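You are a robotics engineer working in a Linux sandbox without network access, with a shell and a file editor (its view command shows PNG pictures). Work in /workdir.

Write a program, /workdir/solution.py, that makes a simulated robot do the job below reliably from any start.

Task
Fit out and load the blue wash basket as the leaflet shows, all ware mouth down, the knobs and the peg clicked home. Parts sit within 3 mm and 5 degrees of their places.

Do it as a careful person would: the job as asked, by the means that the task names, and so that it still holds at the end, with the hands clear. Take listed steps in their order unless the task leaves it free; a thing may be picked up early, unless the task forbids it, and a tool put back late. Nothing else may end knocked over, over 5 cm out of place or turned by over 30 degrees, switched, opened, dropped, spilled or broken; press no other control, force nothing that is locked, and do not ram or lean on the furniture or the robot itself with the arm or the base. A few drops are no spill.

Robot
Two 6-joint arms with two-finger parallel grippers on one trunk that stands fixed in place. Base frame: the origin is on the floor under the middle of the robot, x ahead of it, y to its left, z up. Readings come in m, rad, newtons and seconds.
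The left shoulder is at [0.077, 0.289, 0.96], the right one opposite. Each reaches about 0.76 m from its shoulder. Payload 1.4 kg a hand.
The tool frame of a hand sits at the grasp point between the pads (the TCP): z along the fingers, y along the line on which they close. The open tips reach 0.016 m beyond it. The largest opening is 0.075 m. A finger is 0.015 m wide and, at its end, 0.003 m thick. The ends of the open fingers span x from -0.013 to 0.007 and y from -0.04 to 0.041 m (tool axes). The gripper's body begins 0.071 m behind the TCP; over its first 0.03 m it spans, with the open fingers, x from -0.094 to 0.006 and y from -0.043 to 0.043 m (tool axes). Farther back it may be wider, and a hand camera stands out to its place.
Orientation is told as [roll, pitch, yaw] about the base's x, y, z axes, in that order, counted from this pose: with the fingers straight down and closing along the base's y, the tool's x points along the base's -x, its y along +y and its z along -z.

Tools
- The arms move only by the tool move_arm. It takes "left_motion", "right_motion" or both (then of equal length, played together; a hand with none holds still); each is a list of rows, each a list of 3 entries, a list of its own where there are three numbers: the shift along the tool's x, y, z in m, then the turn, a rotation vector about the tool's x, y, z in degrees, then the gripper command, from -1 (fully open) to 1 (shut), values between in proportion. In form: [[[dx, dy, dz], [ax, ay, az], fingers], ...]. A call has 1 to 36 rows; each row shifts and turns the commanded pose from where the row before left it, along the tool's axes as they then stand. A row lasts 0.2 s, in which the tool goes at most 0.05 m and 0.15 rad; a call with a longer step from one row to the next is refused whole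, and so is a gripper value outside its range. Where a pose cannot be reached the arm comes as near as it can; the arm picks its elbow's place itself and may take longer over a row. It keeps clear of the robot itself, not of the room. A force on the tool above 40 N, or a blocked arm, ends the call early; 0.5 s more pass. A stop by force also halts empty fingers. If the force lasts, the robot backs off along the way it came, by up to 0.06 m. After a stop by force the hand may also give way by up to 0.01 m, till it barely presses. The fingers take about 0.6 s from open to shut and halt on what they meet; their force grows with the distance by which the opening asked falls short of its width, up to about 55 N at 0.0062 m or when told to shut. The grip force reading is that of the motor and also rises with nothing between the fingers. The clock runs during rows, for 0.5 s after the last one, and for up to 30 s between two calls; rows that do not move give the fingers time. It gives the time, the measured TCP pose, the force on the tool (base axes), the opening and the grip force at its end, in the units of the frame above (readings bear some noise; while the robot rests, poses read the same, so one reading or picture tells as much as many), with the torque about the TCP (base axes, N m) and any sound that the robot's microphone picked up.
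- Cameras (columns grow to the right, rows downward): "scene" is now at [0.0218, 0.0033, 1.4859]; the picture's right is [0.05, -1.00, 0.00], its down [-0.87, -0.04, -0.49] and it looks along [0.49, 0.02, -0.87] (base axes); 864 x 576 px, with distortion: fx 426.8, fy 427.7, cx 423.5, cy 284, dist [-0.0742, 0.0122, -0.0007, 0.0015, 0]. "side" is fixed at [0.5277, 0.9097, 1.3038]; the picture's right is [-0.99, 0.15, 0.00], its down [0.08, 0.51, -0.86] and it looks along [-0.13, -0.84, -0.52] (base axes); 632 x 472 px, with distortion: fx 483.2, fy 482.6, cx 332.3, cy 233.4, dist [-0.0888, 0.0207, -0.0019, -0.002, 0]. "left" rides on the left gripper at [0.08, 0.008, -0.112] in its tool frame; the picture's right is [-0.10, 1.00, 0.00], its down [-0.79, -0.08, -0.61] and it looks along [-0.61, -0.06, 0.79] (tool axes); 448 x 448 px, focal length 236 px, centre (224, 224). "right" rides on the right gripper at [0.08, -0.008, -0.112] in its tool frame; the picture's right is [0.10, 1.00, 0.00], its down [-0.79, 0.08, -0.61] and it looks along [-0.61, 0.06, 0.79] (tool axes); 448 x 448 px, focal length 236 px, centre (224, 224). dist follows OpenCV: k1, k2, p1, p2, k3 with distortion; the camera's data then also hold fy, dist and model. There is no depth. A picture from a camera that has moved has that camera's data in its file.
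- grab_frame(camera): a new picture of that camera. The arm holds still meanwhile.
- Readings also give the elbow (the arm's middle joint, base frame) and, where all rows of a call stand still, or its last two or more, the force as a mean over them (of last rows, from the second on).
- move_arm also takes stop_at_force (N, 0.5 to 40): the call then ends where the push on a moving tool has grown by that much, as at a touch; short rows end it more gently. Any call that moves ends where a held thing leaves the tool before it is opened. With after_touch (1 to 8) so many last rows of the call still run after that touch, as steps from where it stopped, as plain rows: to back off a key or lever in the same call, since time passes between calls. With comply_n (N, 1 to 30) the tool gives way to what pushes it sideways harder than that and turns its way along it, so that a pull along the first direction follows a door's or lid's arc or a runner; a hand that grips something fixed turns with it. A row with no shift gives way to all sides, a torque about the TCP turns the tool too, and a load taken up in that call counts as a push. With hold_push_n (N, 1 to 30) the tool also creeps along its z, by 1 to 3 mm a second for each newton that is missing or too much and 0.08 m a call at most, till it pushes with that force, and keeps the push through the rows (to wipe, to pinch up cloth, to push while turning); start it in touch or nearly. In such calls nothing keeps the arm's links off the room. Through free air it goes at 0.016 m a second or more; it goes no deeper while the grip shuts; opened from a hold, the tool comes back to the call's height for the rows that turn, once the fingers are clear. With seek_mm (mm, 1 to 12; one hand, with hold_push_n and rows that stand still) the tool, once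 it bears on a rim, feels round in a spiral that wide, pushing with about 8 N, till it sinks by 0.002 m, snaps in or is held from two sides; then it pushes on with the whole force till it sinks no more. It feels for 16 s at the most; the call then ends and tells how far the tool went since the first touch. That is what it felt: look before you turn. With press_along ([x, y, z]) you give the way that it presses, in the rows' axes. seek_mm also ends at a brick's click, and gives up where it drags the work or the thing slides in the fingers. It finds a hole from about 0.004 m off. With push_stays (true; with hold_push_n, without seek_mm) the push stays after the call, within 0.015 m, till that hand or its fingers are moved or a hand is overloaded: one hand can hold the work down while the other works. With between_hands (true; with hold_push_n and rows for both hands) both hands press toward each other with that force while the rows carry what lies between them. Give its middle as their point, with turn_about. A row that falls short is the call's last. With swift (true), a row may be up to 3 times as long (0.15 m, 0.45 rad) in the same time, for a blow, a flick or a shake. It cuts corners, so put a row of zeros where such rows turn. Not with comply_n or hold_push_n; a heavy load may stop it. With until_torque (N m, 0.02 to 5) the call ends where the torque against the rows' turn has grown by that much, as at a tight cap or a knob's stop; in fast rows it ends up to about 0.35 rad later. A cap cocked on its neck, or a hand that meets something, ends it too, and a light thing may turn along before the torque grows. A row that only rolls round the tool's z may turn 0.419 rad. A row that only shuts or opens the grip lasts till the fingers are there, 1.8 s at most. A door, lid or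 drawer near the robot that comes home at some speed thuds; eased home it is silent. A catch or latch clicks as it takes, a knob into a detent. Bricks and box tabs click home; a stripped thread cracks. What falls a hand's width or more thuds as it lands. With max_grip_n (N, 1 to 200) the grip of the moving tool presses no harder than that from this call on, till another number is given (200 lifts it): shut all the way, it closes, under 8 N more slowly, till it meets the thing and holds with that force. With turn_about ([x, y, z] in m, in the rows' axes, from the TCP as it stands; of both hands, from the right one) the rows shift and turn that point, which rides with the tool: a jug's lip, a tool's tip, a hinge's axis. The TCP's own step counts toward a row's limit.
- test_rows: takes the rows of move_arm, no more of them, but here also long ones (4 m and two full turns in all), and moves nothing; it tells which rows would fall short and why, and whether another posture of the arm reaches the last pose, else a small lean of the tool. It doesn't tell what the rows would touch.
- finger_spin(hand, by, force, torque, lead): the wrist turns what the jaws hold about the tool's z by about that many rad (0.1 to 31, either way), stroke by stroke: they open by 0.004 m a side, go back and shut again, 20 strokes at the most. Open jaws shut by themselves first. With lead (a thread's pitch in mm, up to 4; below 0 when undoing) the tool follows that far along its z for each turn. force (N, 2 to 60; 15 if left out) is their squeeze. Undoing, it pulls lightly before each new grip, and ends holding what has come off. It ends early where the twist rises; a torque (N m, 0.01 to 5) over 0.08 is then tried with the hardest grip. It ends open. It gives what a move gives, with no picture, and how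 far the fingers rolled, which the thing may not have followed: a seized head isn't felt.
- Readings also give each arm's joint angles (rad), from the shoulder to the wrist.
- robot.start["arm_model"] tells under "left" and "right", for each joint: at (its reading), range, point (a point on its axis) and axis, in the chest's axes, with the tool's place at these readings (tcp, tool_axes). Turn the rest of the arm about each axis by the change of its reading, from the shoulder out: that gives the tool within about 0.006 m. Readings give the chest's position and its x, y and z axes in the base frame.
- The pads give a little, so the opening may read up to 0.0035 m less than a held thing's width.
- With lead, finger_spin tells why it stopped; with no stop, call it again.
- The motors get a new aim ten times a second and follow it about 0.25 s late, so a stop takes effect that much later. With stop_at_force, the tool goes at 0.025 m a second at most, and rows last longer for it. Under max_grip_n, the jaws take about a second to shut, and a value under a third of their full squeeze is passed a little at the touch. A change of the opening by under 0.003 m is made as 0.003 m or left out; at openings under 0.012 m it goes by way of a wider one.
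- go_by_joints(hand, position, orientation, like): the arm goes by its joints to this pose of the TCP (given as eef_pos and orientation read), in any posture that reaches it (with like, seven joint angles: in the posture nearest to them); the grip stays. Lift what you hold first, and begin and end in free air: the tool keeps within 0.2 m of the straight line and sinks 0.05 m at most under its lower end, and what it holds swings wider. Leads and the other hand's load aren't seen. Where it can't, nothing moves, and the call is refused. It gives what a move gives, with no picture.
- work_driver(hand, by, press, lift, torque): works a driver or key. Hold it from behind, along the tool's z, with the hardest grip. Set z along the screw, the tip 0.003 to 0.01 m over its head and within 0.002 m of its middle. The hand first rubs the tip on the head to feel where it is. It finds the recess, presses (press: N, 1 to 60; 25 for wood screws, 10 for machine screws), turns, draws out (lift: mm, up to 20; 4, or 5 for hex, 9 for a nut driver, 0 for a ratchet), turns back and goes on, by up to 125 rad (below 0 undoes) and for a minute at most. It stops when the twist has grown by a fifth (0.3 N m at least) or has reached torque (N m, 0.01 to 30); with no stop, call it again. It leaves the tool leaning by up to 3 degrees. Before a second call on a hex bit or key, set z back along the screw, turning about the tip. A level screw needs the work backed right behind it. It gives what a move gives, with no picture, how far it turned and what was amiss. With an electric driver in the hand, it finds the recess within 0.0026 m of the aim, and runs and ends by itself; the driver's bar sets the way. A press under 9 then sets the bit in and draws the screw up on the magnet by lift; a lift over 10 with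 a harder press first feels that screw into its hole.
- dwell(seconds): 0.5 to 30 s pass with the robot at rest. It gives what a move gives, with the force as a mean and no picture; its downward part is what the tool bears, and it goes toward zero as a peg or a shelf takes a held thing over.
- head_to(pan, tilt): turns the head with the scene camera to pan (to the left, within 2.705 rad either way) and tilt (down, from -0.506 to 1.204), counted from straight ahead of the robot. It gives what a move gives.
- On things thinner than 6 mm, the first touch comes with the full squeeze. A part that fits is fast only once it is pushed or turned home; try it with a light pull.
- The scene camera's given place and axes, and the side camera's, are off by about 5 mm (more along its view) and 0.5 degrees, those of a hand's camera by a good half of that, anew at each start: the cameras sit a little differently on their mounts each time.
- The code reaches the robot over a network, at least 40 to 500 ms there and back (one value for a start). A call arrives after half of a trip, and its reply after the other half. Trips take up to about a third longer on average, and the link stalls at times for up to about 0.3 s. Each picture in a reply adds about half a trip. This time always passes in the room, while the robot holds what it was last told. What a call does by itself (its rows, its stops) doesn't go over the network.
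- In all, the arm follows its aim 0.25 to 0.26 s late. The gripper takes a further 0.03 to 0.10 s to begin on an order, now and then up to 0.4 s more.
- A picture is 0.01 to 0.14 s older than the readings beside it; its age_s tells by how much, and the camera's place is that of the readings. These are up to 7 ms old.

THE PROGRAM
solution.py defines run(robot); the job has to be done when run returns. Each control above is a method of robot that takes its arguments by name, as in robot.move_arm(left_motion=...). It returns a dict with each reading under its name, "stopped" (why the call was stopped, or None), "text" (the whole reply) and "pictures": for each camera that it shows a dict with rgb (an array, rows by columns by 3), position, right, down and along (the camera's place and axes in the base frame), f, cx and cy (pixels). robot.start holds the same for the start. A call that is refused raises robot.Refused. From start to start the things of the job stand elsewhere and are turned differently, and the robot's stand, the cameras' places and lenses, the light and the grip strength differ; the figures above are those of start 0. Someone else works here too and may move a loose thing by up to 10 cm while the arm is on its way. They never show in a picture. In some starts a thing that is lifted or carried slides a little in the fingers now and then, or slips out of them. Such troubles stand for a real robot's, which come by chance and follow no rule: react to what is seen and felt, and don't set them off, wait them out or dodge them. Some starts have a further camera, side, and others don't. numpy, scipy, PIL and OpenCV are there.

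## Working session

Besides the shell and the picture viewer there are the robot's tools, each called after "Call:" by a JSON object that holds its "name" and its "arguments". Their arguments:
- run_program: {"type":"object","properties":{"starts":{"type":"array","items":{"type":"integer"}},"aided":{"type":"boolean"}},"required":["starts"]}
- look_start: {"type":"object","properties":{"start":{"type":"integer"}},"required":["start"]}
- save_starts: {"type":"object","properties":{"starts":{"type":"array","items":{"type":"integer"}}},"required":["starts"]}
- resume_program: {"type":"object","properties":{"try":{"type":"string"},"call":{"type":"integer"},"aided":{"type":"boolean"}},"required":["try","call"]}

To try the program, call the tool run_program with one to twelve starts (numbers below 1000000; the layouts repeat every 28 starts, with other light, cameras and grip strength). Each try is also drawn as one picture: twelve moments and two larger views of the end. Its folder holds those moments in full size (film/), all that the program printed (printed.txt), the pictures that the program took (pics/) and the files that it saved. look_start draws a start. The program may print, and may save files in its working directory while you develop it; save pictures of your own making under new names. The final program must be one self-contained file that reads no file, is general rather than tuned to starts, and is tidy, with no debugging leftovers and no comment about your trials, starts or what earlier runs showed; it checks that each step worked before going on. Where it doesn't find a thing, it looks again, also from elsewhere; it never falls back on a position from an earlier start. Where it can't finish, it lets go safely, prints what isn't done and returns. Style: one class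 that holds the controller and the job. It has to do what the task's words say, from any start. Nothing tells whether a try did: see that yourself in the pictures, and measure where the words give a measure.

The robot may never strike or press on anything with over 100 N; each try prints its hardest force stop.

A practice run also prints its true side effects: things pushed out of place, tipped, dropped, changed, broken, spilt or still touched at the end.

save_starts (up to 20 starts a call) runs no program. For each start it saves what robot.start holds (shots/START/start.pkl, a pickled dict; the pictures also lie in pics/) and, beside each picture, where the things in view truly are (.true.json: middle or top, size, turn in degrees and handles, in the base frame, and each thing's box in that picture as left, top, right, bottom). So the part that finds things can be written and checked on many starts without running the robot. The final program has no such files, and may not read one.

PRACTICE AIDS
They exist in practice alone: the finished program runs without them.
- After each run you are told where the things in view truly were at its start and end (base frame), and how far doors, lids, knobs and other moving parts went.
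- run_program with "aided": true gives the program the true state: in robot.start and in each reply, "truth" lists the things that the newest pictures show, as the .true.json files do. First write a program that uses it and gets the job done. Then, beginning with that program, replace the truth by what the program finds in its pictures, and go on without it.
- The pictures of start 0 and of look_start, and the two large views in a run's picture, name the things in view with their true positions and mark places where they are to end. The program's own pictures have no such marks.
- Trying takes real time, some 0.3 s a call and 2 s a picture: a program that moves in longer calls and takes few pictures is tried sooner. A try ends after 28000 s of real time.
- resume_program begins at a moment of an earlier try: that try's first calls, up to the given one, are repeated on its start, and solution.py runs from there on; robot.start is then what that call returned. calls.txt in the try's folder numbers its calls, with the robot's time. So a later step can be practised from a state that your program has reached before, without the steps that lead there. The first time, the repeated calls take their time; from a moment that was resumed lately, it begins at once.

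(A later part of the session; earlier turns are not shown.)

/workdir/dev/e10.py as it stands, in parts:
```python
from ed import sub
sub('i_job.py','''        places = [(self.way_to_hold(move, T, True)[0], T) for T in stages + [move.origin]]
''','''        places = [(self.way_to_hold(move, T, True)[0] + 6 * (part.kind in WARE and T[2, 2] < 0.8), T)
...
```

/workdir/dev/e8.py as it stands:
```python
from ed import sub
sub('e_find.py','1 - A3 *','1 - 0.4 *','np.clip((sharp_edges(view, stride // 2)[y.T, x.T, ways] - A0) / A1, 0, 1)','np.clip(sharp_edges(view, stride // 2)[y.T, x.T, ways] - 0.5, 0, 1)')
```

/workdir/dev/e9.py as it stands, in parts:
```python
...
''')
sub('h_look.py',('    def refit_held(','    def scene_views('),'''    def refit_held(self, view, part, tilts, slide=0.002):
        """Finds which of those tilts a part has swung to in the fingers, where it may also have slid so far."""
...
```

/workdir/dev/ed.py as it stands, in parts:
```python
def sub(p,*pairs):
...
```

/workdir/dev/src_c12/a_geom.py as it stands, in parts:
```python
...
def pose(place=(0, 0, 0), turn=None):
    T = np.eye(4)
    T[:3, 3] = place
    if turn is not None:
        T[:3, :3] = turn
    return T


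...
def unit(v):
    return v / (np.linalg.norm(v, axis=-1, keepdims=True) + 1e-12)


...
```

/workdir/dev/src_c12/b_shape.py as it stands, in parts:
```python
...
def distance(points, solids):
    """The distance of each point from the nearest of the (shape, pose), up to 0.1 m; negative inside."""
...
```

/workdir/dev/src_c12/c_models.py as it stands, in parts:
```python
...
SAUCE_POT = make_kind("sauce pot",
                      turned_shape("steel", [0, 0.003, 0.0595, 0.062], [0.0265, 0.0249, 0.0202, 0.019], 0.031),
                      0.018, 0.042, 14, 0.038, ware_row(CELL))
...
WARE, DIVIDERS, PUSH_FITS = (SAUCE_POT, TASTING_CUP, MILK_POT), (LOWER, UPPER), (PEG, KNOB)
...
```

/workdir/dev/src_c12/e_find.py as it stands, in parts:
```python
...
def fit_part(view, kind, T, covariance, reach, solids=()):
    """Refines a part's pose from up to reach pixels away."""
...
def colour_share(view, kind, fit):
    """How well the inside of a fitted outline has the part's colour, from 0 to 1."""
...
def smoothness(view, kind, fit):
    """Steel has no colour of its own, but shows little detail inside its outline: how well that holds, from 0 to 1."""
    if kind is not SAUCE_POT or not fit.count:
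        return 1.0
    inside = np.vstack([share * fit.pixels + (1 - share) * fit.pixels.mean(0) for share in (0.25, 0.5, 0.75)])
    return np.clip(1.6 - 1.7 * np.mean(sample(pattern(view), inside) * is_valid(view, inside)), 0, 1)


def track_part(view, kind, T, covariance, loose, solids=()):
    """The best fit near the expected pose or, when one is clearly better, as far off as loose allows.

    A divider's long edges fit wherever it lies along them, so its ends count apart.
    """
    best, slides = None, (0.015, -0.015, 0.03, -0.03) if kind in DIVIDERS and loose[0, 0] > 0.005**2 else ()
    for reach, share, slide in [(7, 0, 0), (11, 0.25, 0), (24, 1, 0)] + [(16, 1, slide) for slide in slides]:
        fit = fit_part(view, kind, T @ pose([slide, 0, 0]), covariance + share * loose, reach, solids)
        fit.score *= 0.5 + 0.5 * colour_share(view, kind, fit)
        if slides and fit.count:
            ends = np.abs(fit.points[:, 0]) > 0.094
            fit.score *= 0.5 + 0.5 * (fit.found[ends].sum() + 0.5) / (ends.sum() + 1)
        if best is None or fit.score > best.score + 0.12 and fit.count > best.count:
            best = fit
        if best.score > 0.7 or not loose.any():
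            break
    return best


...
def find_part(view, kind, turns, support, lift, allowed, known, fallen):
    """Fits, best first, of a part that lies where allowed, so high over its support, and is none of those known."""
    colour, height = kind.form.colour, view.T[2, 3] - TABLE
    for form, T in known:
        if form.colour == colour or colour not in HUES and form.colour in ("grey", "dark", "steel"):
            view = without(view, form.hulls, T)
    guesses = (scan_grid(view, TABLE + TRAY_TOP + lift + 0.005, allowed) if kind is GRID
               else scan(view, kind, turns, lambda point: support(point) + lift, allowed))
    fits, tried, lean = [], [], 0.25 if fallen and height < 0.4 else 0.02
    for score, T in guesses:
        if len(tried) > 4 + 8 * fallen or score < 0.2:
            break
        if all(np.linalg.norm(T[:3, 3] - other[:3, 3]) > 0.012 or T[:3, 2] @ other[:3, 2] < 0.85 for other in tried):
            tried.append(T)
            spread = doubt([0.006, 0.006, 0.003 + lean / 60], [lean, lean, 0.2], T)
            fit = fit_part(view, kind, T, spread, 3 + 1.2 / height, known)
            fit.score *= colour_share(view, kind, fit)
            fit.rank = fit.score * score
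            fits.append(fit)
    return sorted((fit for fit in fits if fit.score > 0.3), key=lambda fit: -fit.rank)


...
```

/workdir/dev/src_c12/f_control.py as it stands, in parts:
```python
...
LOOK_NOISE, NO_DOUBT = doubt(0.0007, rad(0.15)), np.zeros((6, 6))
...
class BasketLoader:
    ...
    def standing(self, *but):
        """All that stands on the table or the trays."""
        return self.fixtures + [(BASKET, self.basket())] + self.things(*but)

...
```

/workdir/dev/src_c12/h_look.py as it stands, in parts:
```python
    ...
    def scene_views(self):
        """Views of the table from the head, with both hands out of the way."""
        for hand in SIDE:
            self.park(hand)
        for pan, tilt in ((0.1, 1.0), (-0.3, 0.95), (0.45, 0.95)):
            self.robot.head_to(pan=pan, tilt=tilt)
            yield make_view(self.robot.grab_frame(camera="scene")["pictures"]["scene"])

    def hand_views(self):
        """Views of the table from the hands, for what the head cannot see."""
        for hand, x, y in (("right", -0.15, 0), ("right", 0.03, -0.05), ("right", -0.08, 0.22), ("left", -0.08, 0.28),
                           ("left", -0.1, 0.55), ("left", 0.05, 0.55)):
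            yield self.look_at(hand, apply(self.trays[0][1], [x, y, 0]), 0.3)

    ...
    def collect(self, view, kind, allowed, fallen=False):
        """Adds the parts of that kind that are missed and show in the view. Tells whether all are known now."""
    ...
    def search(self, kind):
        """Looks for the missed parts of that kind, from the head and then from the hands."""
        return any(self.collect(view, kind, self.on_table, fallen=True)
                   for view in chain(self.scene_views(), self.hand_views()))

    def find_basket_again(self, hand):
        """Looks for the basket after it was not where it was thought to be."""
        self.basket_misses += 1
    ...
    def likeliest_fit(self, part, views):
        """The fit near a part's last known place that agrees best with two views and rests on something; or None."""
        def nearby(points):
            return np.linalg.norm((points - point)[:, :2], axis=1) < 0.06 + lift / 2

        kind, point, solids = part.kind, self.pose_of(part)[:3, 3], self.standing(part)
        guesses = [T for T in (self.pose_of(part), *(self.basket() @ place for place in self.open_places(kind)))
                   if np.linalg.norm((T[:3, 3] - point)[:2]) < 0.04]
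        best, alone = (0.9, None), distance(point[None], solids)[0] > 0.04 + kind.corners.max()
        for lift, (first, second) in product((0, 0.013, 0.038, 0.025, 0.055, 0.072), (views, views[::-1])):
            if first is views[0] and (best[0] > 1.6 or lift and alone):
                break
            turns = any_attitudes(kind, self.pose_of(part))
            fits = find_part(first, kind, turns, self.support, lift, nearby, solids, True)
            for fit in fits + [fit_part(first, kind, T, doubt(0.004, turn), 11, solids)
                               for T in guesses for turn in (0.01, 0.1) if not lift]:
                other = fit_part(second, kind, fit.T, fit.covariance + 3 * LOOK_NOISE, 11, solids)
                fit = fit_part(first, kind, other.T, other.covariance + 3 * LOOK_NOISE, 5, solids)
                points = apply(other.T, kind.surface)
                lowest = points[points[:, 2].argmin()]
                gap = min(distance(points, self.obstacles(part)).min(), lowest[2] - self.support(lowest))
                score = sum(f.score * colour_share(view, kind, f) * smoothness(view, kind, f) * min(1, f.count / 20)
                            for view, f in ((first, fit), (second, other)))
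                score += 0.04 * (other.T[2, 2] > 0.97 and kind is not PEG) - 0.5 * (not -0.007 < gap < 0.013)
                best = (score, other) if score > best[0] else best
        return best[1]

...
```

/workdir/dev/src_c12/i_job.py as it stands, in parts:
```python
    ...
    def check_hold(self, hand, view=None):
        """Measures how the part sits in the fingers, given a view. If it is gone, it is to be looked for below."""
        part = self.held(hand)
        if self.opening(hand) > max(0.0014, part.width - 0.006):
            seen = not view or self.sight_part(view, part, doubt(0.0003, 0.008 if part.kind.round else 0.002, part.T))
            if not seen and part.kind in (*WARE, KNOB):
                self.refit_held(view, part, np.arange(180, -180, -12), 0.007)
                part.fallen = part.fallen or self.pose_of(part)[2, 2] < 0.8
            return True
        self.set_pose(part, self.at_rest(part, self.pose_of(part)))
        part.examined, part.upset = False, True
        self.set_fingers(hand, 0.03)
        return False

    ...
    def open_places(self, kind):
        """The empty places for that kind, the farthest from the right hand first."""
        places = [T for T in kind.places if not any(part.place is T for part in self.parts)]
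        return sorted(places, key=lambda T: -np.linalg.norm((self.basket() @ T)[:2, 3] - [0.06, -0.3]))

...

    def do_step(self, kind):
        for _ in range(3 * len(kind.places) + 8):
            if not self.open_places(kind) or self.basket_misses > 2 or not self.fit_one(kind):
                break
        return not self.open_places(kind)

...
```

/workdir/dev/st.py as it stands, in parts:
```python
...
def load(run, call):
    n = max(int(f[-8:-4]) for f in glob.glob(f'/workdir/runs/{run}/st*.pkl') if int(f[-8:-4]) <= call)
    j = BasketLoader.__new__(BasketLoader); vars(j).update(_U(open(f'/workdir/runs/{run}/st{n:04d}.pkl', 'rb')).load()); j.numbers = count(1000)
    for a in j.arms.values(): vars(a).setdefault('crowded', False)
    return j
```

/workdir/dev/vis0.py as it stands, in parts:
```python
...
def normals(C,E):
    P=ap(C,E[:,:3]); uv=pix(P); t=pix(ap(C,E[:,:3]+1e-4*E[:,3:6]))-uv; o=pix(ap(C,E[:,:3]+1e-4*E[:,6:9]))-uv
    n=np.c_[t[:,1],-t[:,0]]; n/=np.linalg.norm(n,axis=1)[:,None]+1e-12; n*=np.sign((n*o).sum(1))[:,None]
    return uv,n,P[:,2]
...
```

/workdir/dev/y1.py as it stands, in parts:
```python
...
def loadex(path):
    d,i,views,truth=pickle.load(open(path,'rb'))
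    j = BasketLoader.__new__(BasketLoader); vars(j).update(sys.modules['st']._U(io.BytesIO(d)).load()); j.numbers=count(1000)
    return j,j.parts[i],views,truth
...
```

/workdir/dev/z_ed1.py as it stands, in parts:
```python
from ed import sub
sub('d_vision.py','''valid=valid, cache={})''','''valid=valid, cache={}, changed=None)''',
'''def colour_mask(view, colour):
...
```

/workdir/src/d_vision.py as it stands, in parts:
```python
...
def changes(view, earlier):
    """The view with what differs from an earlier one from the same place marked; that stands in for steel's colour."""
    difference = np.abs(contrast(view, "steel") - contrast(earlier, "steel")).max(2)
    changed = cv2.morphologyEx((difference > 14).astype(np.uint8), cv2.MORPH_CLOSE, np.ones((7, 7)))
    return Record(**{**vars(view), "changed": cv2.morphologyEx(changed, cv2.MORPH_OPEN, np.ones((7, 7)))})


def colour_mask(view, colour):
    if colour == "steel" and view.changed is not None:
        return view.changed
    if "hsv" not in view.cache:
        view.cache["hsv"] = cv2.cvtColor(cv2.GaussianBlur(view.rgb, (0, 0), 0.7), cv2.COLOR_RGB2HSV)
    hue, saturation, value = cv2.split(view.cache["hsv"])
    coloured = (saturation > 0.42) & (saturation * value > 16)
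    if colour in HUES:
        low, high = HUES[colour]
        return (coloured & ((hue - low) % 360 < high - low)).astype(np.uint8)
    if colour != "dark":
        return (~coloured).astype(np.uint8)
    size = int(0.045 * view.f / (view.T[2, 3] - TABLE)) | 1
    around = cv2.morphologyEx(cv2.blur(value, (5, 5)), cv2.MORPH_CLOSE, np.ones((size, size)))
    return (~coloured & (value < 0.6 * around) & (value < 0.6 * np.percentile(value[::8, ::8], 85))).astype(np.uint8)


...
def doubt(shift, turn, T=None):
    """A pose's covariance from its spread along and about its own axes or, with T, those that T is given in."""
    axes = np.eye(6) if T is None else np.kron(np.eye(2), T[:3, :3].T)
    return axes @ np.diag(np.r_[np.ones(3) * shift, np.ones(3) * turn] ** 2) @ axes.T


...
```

View /workdir/v/a.png

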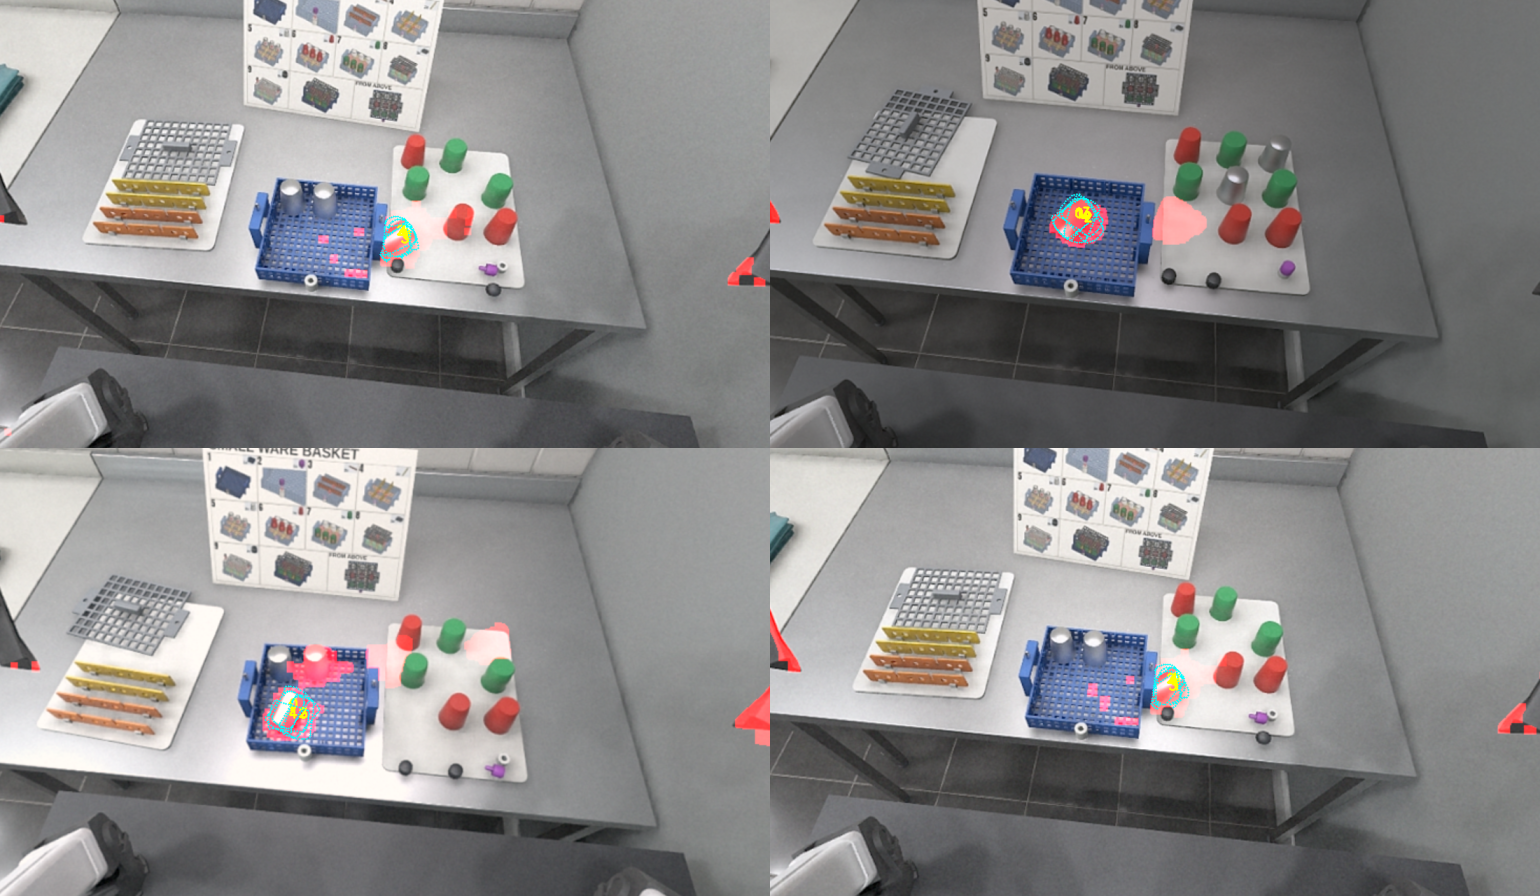

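```bash
cd /workdir/dev; cat > z_ed2.py <<'E'
from ed import sub
sub('d_vision.py',
'''    """The view with what differs from an earlier one from the same place marked; that stands in for steel's colour."""''',
'''    """The view, with a mark on all that differs from an earlier one from the same place."""''',
'''def colour_mask(view, colour):
    if colour == "steel" and view.changed is not None:
        return view.changed
''','''def colour_mask(view, colour):
    """Where the view has that colour. Steel may be any grey, but most likely it is what has changed."""
''',
'''    if colour != "dark":
        return (~coloured)''','''    if colour == "steel" and view.changed is not None:
        return np.maximum(view.changed, 0.6 * ~coloured, dtype=np.float32)
    if colour != "dark":
        return (~coloured)''')
sub('e_find.py',
'''def track_part(''','''def likeness(view, kind, fit):
    """How much a fit looks like the part, from 0 to 1. A steel one has to show its outline to all sides."""
    if kind is not SAUCE_POT or not fit.count:
        return fit.score * colour_share(view, kind, fit)
    sides = np.floor(np.arctan2(*fit.normals.T) * 6 / np.pi)
    all_round = np.mean([fit.found[sides == side].mean() for side in np.unique(sides)])
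    return all_round * (0.5 + 0.5 * colour_share(view, kind, fit)) * smoothness(view, kind, fit)


def track_part(''',
'''            fit.rank = fit.score * score
''','''            fit.rank = fit.score * score * (0.5 + 0.5 * smoothness(view, kind, fit) if fallen else 1)
''')
sub('h_look.py',
'''                score = sum(f.score * colour_share(view, kind, f) * smoothness(view, kind, f) * min(1, f.count / 20)
                            for view, f in ((first, fit), (second, other)))
''','''                score = sum(likeness(v, kind, f) * min(1, f.count / 20) for v, f in ((first, fit), (second, other)))
''')
E
python3 z_ed2.py; cat > z3.py <<'E'
from y1 import *
import re,os
from multiprocessing import Pool
D=[(f,T,i in {0,1,*range(7,18),35,36,37,42,43}) for i,(f,T) in enumerate(pickle.load(open('steel2.pkl','rb'))+[('/workdir/runs/035_start309/ex0406.pkl',pose([.622,-.399,.779]))])]
E=[]
for r in ('314','316','318','319'):
    for l in open(f'/workdir/runs/037_start{r}/dbg.txt'):
        m=re.match(r'(\d+)\|\d+\s+examine sauce pot True \[(.*?)\] ax\[(.*?)\]',l)
        if m and os.path.exists(f:=f'/workdir/runs/037_start{r}/ex{int(m[1]):04d}.pkl'):
            z=unit(np.array(m[3].split(),float)); x=unit(np.cross([0.3,0.5,0.1],z)); E.append((f,pose(np.array(m[2].split(),float)/1e3,np.c_[x,np.cross(z,x),z]),None))
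def one(a):
    f,T,t=a; j,p,views,truth=loadex(f)
    for v in views: v.changed=None
    fits=[fit_part(v,p.kind,T,3*LOOK_NOISE+doubt(.001,.02),5,j.standing(p)) for v in views]
    return f[-22:],t,(T[:3,3]*1e3).round(),sum(likeness(v,p.kind,x)*min(1,x.count/20) for v,x in zip(views,fits)),sum(x.score*colour_share(v,p.kind,x)*smoothness(v,p.kind,x) for v,x in zip(views,fits))
if __name__=='__main__':
    R=Pool(2).map(one,D+E)
    for t in (True,False): print(t,np.sort([round(r[3],2) for r in R if r[1] is t]))
    for r in R:
        if r[1] is None: print(r[0],r[2],'%.2f old %.2f'%r[3:])
E
export OMP_NUM_THREADS=1; time python3 z3.py; python3 z2.py | grep -v "^   [234]"
```

```text
True [1.13 1.18 1.26 1.29 1.31 1.39 1.41 1.49 1.5  1.52 1.54 1.58 1.61 1.71 1.73 1.75 1.81 1.82]
False [0.37 0.37 0.42 0.61 0.66 0.66 0.66 0.69 0.71 0.71 0.72 0.76 0.76 0.81 0.83 0.84 0.84 0.84 0.85 0.85 0.87 0.89 0.94 0.95 0.96 0.97]
37_start314/ex0176.pkl [479. 100. 775.] 1.23 old 1.13
37_start314/ex0197.pkl [593. 196. 771.] 1.52 old 1.54
37_start314/ex0600.pkl [ 266. -189.  775.] 0.76 old 0.99
37_start314/ex0620.pkl [ 270. -155.  773.] 0.73 old 0.90
37_start314/ex0634.pkl [ 255. -115.  765.] 0.81 old 0.97
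37_start314/ex0644.pkl [ 296. -129.  790.] 0.95 old 1.25
37_start314/ex0652.pkl [266. -71. 767.] 0.73 old 0.97
37_start316/ex0173.pkl [516. 167. 779.] 1.36 old 1.48
37_start316/ex0253.pkl [423. -95. 779.] 1.74 old 1.70
37_start316/ex0290.pkl [507. 104. 772.] 1.32 old 1.32
37_start316/ex0304.pkl [506. 105. 772.] 1.34 old 1.41
37_start316/ex0322.pkl [498. 102. 771.] 1.25 old 1.23
37_start316/ex0361.pkl [424. 118. 770.] 1.37 old 1.38
37_start316/ex0393.pkl [ 486. -174.  803.] 1.67 old 1.64
37_start316/ex0431.pkl [480.  87. 772.] 1.14 old 1.07
37_start316/ex0454.pkl [608. 247. 763.] 1.53 old 1.42
37_start316/ex0486.pkl [458. -93. 779.] 1.83 old 1.80
37_start318/ex0180.pkl [466. 102. 779.] 1.54 old 1.47
37_start318/ex0288.pkl [ 242. -242.  774.] 0.81 old 1.01
37_start318/ex0303.pkl [ 240. -247.  773.] 0.81 old 0.93
37_start318/ex0317.pkl [ 241. -252.  771.] 0.85 old 1.07
37_start318/ex0329.pkl [ 242. -252.  770.] 0.75 old 1.01
37_start318/ex0342.pkl [ 242. -252.  770.] 0.87 old 1.02
37_start318/ex0354.pkl [ 242. -252.  770.] 0.89 old 1.02
37_start318/ex0366.pkl [ 242. -253.  771.] 0.71 old 1.02
37_start318/ex0378.pkl [ 277. -223.  787.] 0.95 old 1.07
37_start318/ex0390.pkl [ 249. -215.  767.] 0.99 old 1.06
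37_start318/ex0408.pkl [ 289. -253.  797.] 0.80 old 1.09
37_start319/ex0166.pkl [ 383. -369.  777.] 0.67 old 0.91
37_start319/ex0186.pkl [ 385. -373.  773.] 0.62 old 0.90
37_start319/ex0200.pkl [ 385. -371.  771.] 0.69 old 0.93
37_start319/ex0214.pkl [ 385. -371.  769.] 0.68 old 0.95
37_start319/ex0444.pkl [ 340. -289.  763.] 0.71 old 0.97
37_start319/ex0459.pkl [ 340. -294.  763.] 0.66 old 0.92
37_start319/ex0474.pkl [ 377. -249.  779.] 0.84 old 0.98
('314', 273) dT 0.00000 median d 0.0 t6
   0 [438. -53. 775.] ax[-0.6  0.8 -0. ] rank 0.21 sc 0.80 all 0.81 0.71 sm 0.07 n38
   1 [501. -78. 774.] ax[ 0.1 -1.   0. ] rank 0.20 sc 0.47 all 0.49 0.25 sm 1.00 n50
('316', 106) dT 0.00000 median d 0.0 t7
   0 [472. 116. 775.] ax[ 0.7 -0.7 -0. ] rank 0.52 sc 0.66 all 0.68 0.52 sm 1.00 n54
   1 [466. 102. 775.] ax[ 1.  -0.1  0. ] rank 0.46 sc 0.60 all 0.55 0.34 sm 0.97 n53
('318', 236) dT 0.00000 median d 0.0 t6
   0 [371. 132. 774.] ax[-0.9  0.3  0. ] rank 0.35 sc 0.69 all 0.67 0.46 sm 0.29 n51
   1 [365. 137. 774.] ax[ 0.9 -0.3  0. ] rank 0.32 sc 0.67 all 0.73 0.59 sm 0.24 n52
('319', 153) dT 0.00000 median d 0.0 t7
   0 [385.  63. 774.] ax[-0. -1. -0.] rank 0.25 sc 0.69 all 0.51 0.20 sm 0.00 n50
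   1 [454.   4. 775.] ax[ 0.9 -0.4  0. ] rank 0.25 sc 0.69 all 0.72 0.55 sm 0.00 n30
('316', 341) dT 0.00000 median d 0.0 t6
   0 [420. 115. 775.] ax[ 0.5 -0.8 -0. ] rank 0.65 sc 0.79 all 0.83 0.69 sm 1.00 n53
   1 [421. 116. 775.] ax[-0.5  0.9 -0. ] rank 0.50 sc 0.62 all 0.64 0.46 sm 1.00 n52
('314', 290) dT 0.00000 median d 0.0 t6
   0 [403. -62. 774.] ax[-0.1 -1.  -0. ] rank 0.23 sc 0.62 all 0.56 0.44 sm 0.52 n43
   1 [404. -62. 774.] ax[ 0.1  1.  -0. ] rank 0.21 sc 0.53 all 0.46 0.25 sm 0.49 n45
('318', 152) dT 0.00000 median d 0.0 t6
   0 [508. -34. 766.] ax[ 0.2 -1.   0. ] rank 0.68 sc 0.84 all 0.82 0.72 sm 1.00 n37
   1 [507. -32. 767.] ax[-0.1  1.   0. ] rank 0.56 sc 0.72 all 0.75 0.67 sm 1.00 n36
('314', 250) dT 0.00000 median d 0.0 t5
   0 [472. -74. 774.] ax[ 0.8 -0.6 -0. ] rank 0.58 sc 0.85 all 0.86 0.77 sm 0.83 n48
   1 [419. 122. 775.] ax[ 0.1  1.  -0. ] rank 0.26 sc 0.72 all 0.59 0.33 sm 0.00 n51
real	0m11.789s
user	0m19.350s
sys	0m3.059s
```

```bash
cd /workdir/dev; sed -n 1,33p ../src/f_control.py; cat > z_ed3.py <<'E'
from ed import sub
sub('h_look.py',
'''        """Looks for the missed parts of that kind, from the head and then from the hands."""
        return any(self.collect(view, kind, self.on_table, fallen=True)
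                   for view in chain(self.scene_views(), self.hand_views()))
''','''        """Looks for the missed parts of that kind, from the head and then from the hands."""
        head = self.scene_views()
        first = [changes(next(head), self.earlier)] if kind is SAUCE_POT else []
        return any(self.collect(view, kind, self.on_table, fallen=True)
                   for view in chain(first, head, self.hand_views()))
''',
'''        best, alone = (0.9, None), distance(point[None], solids)[0] > 0.04 + kind.corners.max()
''','''        best = (1.08 if kind is SAUCE_POT else 0.9, None)
        alone = distance(point[None], solids)[0] > 0.04 + kind.corners.max()
''')
sub('i_job.py',
'''max(0.0014, part.width - 0.006):''','''max(0.0014, part.width - (0.012 if part.kind in WARE else 0.006)):''',
'''    def do_step(self, kind):
''','''    def do_step(self, kind):
        if kind is SAUCE_POT and self.open_places(kind):
            self.earlier = next(self.scene_views())
''')
E
python3 z_ed3.py; cat ../dev.sh; cat ../build.sh; grep -n "do_step\|def work\|search" dev*.py | head -20; ls
```

```text
# ---------------------------------------------------------------- controller and job

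FRICTION = rad([0.15, 0.85, 0.5, 0.4, 0.33, 0.35])
BACKLASH = rad([0.15, 0.04, 0.04, 0.03, 0.04, 0.1])
STIFFNESS = np.array([80, 80, 80, 11, 10, 10])
ARM_SPREAD = np.r_[rad([0.6, 0.6, 1.0, 3.0, 1.8, 2.2]), 0.012, 0.006, 0.004]
LOOK_NOISE, NO_DOUBT = doubt(0.0007, rad(0.15)), np.zeros((6, 6))
HOVER, ARM_GAP, BLOCKED = 0.05, 0.055, 100
POKES = np.vstack([np.zeros((2, 2)), 0.002 * circle(6)[:, :2], 0.004 * circle(10)[:, :2]])
PARKED = {hand: pose([0.22, 0.39 * s, 1.1], tool_axes(rad(30 * s), rad(30))) for hand, s in SIDE.items()}


class BasketLoader:
    """Drives both arms, keeps track of every part, and does the leaflet's steps in their order."""

    def __init__(self, robot):
        self.robot, self.reply = robot, robot.start
        self.arms = {}
        for hand in SIDE:
            read = self.read_pose(hand)
            self.arms[hand] = Record(
                command=read, q=inverse(hand, read), lag=np.array([-FRICTION, FRICTION]), play=np.zeros(6),
                synced=False, crowded=False, grip=-1.0, mount=CAMERA_IN_TOOL[hand], mounts=[], local=np.eye(4),
                looks=0, watching=None)
        # The filter's state: each arm's joint offsets and shift, then the basket's x, y and turn.
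        self.state = np.zeros(21)
        self.covariance = np.diag(np.r_[ARM_SPREAD, ARM_SPREAD, 0.002, 0.002, 0.006] ** 2)
        self.parts, self.trays, self.fixtures, self.bounds, self.mirages = [], [], [], [STAND], []
        self.numbers, self.clicks, self.basket_misses, self.arranged = count(), 0, 0, None

    # ------------------------------------------------------------ where things are

#!/bin/bash
# [CAP=n] [HOOK=file] dev.sh [only-list|all] [run-dir call]
cd /workdir; echo "_CAP=${CAP:-900}" > dev/_opt.py
[ -n "$1" ] && [ "$1" != all ] && echo "_ONLY='$1'.split(',')" >> dev/_opt.py
[ -n "$2" ] && python3 -c "
import base64,zlib,sys
print('_STATE=%r;_CALL=$3'%base64.b64encode(zlib.compress(open('runs/$2/st%04d.pkl'%$3,'rb').read())))" >> dev/_opt.py
./build.sh dev/_opt.py $HOOK dev/tail.py
#!/bin/bash
cd /workdir; cat src/[a-z]_*.py "$@" > solution.py; python3 -m py_compile solution.py && date
Cs.pkl
Cs2.pkl
_all0.py
_all1.py
_all2.py
_all3.py
_opt.py
b1.py
base.py
c1.py
c2.py
c3.py
c4.py
cal.pkl
cu.py
cu1.py
cu2.py
e1.py
e10.py
e2.py
e3.py
e4.py
e5.py
e6.py
e7.py
e8.py
e9.py
ed.py
f1.py
f2.py
f3.py
gap.py
h1.py
h2.py
inj.py
k1.py
k2.py
k3.py
lay.py
lib.py
m1.py
m2.py
m3.py
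m4.py
m5.py
m6.py
m7.py
m8.py
n1.py
n2.py
n3.py
n4.py
near.py
ov.py
p1.py
p2.py
p3.py
p4.py
probe.py
pv.py
rc.py
rep.py
replay.py
rex.py
rp.py
rv.py
s1.py
s2.py
s3.py
scenes.pkl
seek.py
show.sh
smoke.py
src_c10
src_c11
src_c12
src_c4
src_c5
src_c6
src_c7
src_c8
src_c9
st.py
steel.pkl
steel2.pkl
steps.py
t1.py
t2.py
t3.py
t4.py
t5.py
t6.py
t7.py
tail.py
v.sh
v1.py
v2.py
v3.py
v4.py
v5.py
views.pkl
vis0.py
w.py
x1.py
x10.py
x2.py
x3.py
x4.py
x5.py
x6.py
x7.py
x8.py
x9.py
y1.py
y10.py
y11.py
y12.py
y13.py
y14.py
y2.py
y3.py
y4.py
y5.py
y6.py
y7.py
y8.py
y9.py
z1.py
z2.py
z3.py
z_ed1.py
z_ed2.py
z_ed3.pygrep: dev*.py: No such file or directory
```

```bash
cd /workdir/dev; python3 - <<'E'
from ed import sub
sub('f_control.py','''        self.numbers, self.clicks, self.basket_misses, self.arranged = count(), 0, 0, None
''','''        self.numbers, self.clicks, self.basket_misses = count(), 0, 0
        self.arranged = self.earlier = None
''')
E
cd ..; awk 'length>120' src/*.py; cat dev/tail.py | head -120; CAP=1500 ./dev.sh all; export OMP_NUM_THREADS=1; python3 dev/smoke.py 028_start230 40 | tail -3; cp solution.py runs/038_solution.py
```

```text
# ================= development only
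import pickle, time, io, base64, zlib, traceback
np.set_printoptions(precision=1, suppress=True, linewidth=200)
_TRUTH = {}; _G = globals(); _N = [0]; _LOG = []; _CLOCK = [0]; _SAVE = _G.get('_SAVE', True)
_IDS = {id(k): ('k', i) for i, k in enumerate(STEPS)}
_IDS.update({id(T): ('p', i, n) for i, k in enumerate(STEPS) for n, T in enumerate(k.places)})
class _P(pickle.Pickler):
    def persistent_id(self, o): return _IDS.get(id(o))
class _U(pickle.Unpickler):
    def persistent_load(self, p): return STEPS[p[1]] if p[0] == 'k' else STEPS[p[1]].places[p[2]]
def _dump(j):
    b = io.BytesIO(); d = {k: v for k, v in vars(j).items() if k not in ('robot', 'numbers', 'prepare', 'do_step')}
    d['reply'] = {k: v for k, v in d['reply'].items() if k not in ('pictures', 'truth', 'arm_model')}; _P(b).dump(d); return b.getvalue()
_OUT = open('dbg.txt', 'w') if _SAVE else None
def _say(*a): print('%d|%.0f' % (_N[0], _CLOCK[0]), *a, flush=True, file=_OUT)
class _Robot:
    def __init__(s, r): s.r = r; s.start = r.start; s.Refused = r.Refused; _LOG.append(('start', {}, {k: v for k, v in r.start.items() if k != 'pictures'}))
    def __getattr__(s, name):
        def call(**kw):
            _N[0] += 1; r = getattr(s.r, name)(**kw); _CLOCK[0] = r.get('clock', _CLOCK[0]); q = dict(r)
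            q['pictures'] = {c: {k: (cv2.imencode('.png', v)[1] if k == 'rgb' else v) for k, v in p.items()} for c, p in (r.get('pictures') or {}).items()} if _SAVE else {}
            _LOG.append((name, kw, q))
            if _N[0] > _G.get('_CAP', 900) + _G.get('_CALL', 0): raise RuntimeError('cap')
            if q['pictures'] and r.get('truth'): _TRUTH.update({t['name']: t for t in r['truth']}, all=r['truth'])
            if r.get('stopped'): _say('  STOP', r['stopped'][:110])
            for line in r.get('text', '').split('\n'):
                if any(w in line.lower() for w in ('heard', 'out of reach')): _say('  SOUND', line[-110:])
            return r
        return call
def _overlay(view, fit, tag):
    if not _SAVE or not hasattr(fit, 'pixels'): return
    im = cv2.resize(view.rgb.clip(0, 255).astype(np.uint8), None, fx=2, fy=2, interpolation=cv2.INTER_CUBIC)
    for p, f in zip(fit.pixels, fit.found): cv2.circle(im, tuple(int(x) for x in np.round((p * 2 + .5) * 16)), 10, (255, 255, 0) if f > .4 else (255, 0, 255), -1, cv2.LINE_AA, 4)
    if im.shape[0] == 896: im = im[:640][::-1, ::-1]
    cv2.imwrite('o%04d_%s.jpg' % (_N[0], tag), np.ascontiguousarray(im[..., ::-1]), [1, 85])
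_last = {}
def _keep(name):
    f = _G[name]
    def g(*a, **k): _last[name] = r = f(*a, **k); return r
    _G[name] = g
_keep('fit_basket'); _keep('track_part'); _tg = track_grid
def track_grid(*a): _last['track_part'] = r = _tg(*a); return r
def _mm(A, B): v = to_vector(inv(A) @ B); return '%s%s' % (A[:3, :3] @ v[:3] * 1e3, np.degrees(A[:3, :3] @ v[3:]))
def _where(T): return '%s ax%s' % (np.round(T[:3, 3] * 1e3).astype(int), np.round(T[:3, 2] * 100).astype(int))
def _wrap(name, before=None, after=None):
    f = getattr(BasketLoader, name)
    def g(self, *a, **k):
        m = before(self, *a, **k) if before else None; r = f(self, *a, **k)
        if after: after(self, r, m, *a, **k)
        return r
    setattr(BasketLoader, name, g)
_wrap('sight_basket', lambda j, v, *a, **k: inv(j.tool(v.hand)) @ j.basket(), lambda j, r, m, v, *a, **k: (
    _say('   B', v.hand[0], r, '%.2f %.2f n%d' % (_last['fit_basket'].score, _last['fit_basket'].rim, _last['fit_basket'].count), _mm(j.basket() @ inv(m), j.tool(v.hand))),
    (not r or _last['fit_basket'].score < .45) and _overlay(v, _last['fit_basket'], 'B' + v.hand[0])))
_wrap('sight_part', lambda j, v, p, *a, **k: j.pose_of(p), lambda j, r, m, v, p, *a, **k: (
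    _say('   P', v.hand[0], p.kind.name[:5], p.frame, r, '%.2f n%d' % (_last['track_part'].score, _last['track_part'].count), _mm(m, j.pose_of(p))), _overlay(v, _last['track_part'], 'P' + v.hand[0])))
_wrap('survey', None, lambda j, r, m: (_say('survey', r, _where(j.basket()), round(np.degrees(j.state[20])), len(j.parts)), [_say('  ', p.kind.name, _where(j.pose_of(p))) for p in j.parts if p.kind in (PEG, KNOB, GRID)]))
_wrap('calibrate', None, lambda j, r, m, h: _say('calibrate', h, r, np.degrees(j.errors(h)[0]), j.errors(h)[1] * 1e3, (j.arms[h].mount - CAMERA_IN_TOOL[h])[:3, 3] * 1e3))
_wrap('drag_basket', None, lambda j, r, m, h, route: _say('drag', r, len(route), _where(j.basket()), round(np.degrees(j.state[20])), 'goal', _where(route[-1])))
_wrap('examine', lambda j, p: time.process_time(), lambda j, r, m, p: _say(' examine', p.kind.name, r, _where(j.pose_of(p)), '' if p.kind.round else 'x%s' % np.round(j.pose_of(p)[:3, 0] * 100).astype(int), getattr(p, 'note', ''), 't%.0f' % (time.process_time() - m)))
_wrap('search', None, lambda j, r, m, k: _say(' search', k.name, r, [_where(j.pose_of(p)) for p in j.of_kind(k) if p.place is None]))
_wrap('plan', lambda j, *a, **k: time.process_time(), lambda j, r, m, *a, **k: _say('PLAN', None if r is None else '%s %s %s tilt %.0f w%.0f -> %s %s t%.0f' % (
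    r.part.kind.name, _where(j.pose_of(r.part)), r.hand, grip_tilt(r.grip), r.width * 1e3, 'stage' if r.target.place is None else 'place', _where(j.pose_of(r.target)), time.process_time() - m)))
_wrap('grip', None, lambda j, r, m, mv: _say(' pick', r, 'open %.1f' % (1e3 * j.opening(mv.hand)), 'F %.0f' % j.reply[mv.hand + '_finger_force']))
_wrap('watch', None, lambda j, r, m, h, p: (_say('   W', h[0], r is not None, '%.2f %.2f n%d' % (_last['fit_basket'].score, _last['fit_basket'].rim, _last['fit_basket'].count))))
_wrap('press', None, lambda j, r, m, h, T, p, f: _say('   Push %.0f' % f[-1], r, _mm(T, j.tool(h)), 'z%.1f' % (1e3 * (j.tool(h)[2, 3] - TABLE)), np.array(j.reply[h + '_wrist_force'])))
_wrap('creep', lambda j, *a: _N[0], lambda j, r, m, h, T, p, c: _say('   C', r, _N[0] - m, (apply(j.tool(h), p) - apply(T, p)) * 1e3, 'yaw %.1f' % np.degrees(yaw_of(j.tool(h) @ inv(T))), np.array(j.reply[h + '_wrist_force'])))
_wrap('observe', None, lambda j, r, m, mv, *a, **k: _say('   O', bool(r), (j.offsets(mv) * 1e3).round(1).tolist()))
_wrap('set_aside', None, lambda j, r, m, mv: _say(' set_aside', j.held(mv.hand) is None))
_wrap('put', None, lambda j, r, m, mv: _say(' put', r))
_wrap('glide', None, lambda j, r, m, h, T, *a, **k: _say('    g', r, _mm(T, j.tool(h)), 'z%.1f' % (1e3 * (j.tool(h)[2, 3] - TABLE)), np.array(j.reply[h + '_wrist_force'])))
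def _true(j, p, place):
    B = _TRUTH.get('wash basket'); c = [t for t in _TRUTH.get('all', []) if p.kind.name.split()[-1] in t['name'] and p.kind.name.split()[0] in t['name']]
    if not B or not c: return ''
    yaw = j.state[20] + wrap(rad(B['yaw']) - j.state[20], np.pi / 2); F = pose([*B['centre'][:2], TABLE], rz(yaw)) @ pose([0, .01, 0])
    return 'TRUE %s' % (min((apply(inv(F), t['centre']) - place[:3, 3] for t in c), key=np.linalg.norm) * 1e3)
_wrap('check_place', None, lambda j, r, m, p, t, *a: _say('CHECK', p.kind.name, r, 'click' if p.clicked else (p.T - t)[:3, 3] * 1e3, _true(j, p, t)))
_wrap('sync', None, lambda j, r, m, h: _say('    g sync', h, j.arms[h].synced, _mm(j.arms[h].command, j.read_pose(h))))
_wrap('find_basket_again', None, lambda j, r, m, h: _say(' refind', r, _where(j.basket()), round(np.degrees(j.state[20]))))
def _check(j, r, m, *a, **k):
    if _SAVE: open('st%04d.pkl' % _N[0], 'wb').write(_dump(j))
_wrap('fit_one', None, _check); _wrap('prepare', None, _check)
def run(robot):
    t = time.process_time(); robot = _Robot(robot)
    try:
        if '_STATE' in _G:
            j = BasketLoader.__new__(BasketLoader); vars(j).update(_U(io.BytesIO(zlib.decompress(base64.b64decode(_STATE)))).load())
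            j.robot, j.prepare, _N[0] = robot, lambda: True, _CALL; j.basket_misses = 0; j.numbers = count(1000)
        else: j = BasketLoader(robot)
        step = j.do_step
        def do_step(k):
            if '_ONLY' in _G and k.name[:2] not in _ONLY: return True
            r = step(k); _say('STEP', k.name, r)
            return True if '_INJECT' in _G else r or k in PUSH_FITS
        j.do_step = do_step
        if '_HOOK' in _G: _HOOK(j)
        _G['_J'] = j; j.run()
    except Exception as e: str(e) != 'cap' and print(traceback.format_exc()[-500:]); _say(traceback.format_exc()[-600:] if str(e) != 'cap' else 'CAP')
    finally:
        if _SAVE: pickle.dump(_LOG, open('log.pkl', 'wb'))
    print('cpu %.0f calls %d' % (time.process_time() - t, _N[0]))
# drop injection: _INJECT = {kind prefix: (first row, last row)}, each part at most once
if '_INJECT' in _G:
    _DROP = {}; _RNG = [None]
    def _arm_drop(j, r, m, mv):
        span = _INJECT.get(mv.part.kind.name[:2])
        if _RNG[0] is None: _RNG[0] = np.random.default_rng(int(abs(j.state[18]) * 1e6))
        _DROP.clear()
        if r and span and len(mv.part.tried) == 1 and not getattr(mv.part, 'injected', False) and _RNG[0].random() < span[2] and _INJECT.get('n', 99) > 0:
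            mv.part.injected = True; _INJECT['n'] = _INJECT.get('n', 99) - 1
            _DROP.update(hand=mv.hand, width=j.opening(mv.hand), rows=int(_RNG[0].integers(4, 8) if _RNG[0].random() < _INJECT.get('early', .45) else _RNG[0].integers(span[0], span[1])))
    _wrap('grip', None, _arm_drop)
    def _move_arm(s, **kw):
        plain = _Robot.__getattr__(s, 'move_arm'); key = _DROP.get('hand', '') + '_motion'
        if key not in kw: return plain(**kw)
        rows, k = kw[key], _DROP['rows']; _DROP['rows'] -= len(rows)
        if k >= len(rows): return plain(**kw)
        g = 1 - 2 * (_DROP['width'] + 0.007) / FULL_OPENING; still = [[0, 0, 0], [0, 0, 0]]; _DROP.clear(); _say('  INJECT row', k, 'of', len(rows))
        rows = rows[:k] + [[*r[:2], g] for r in (rows[k:] + [still] * 3)[:3]]
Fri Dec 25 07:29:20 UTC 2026
diverged 40 grab_frame
cpu 14 calls 40
```

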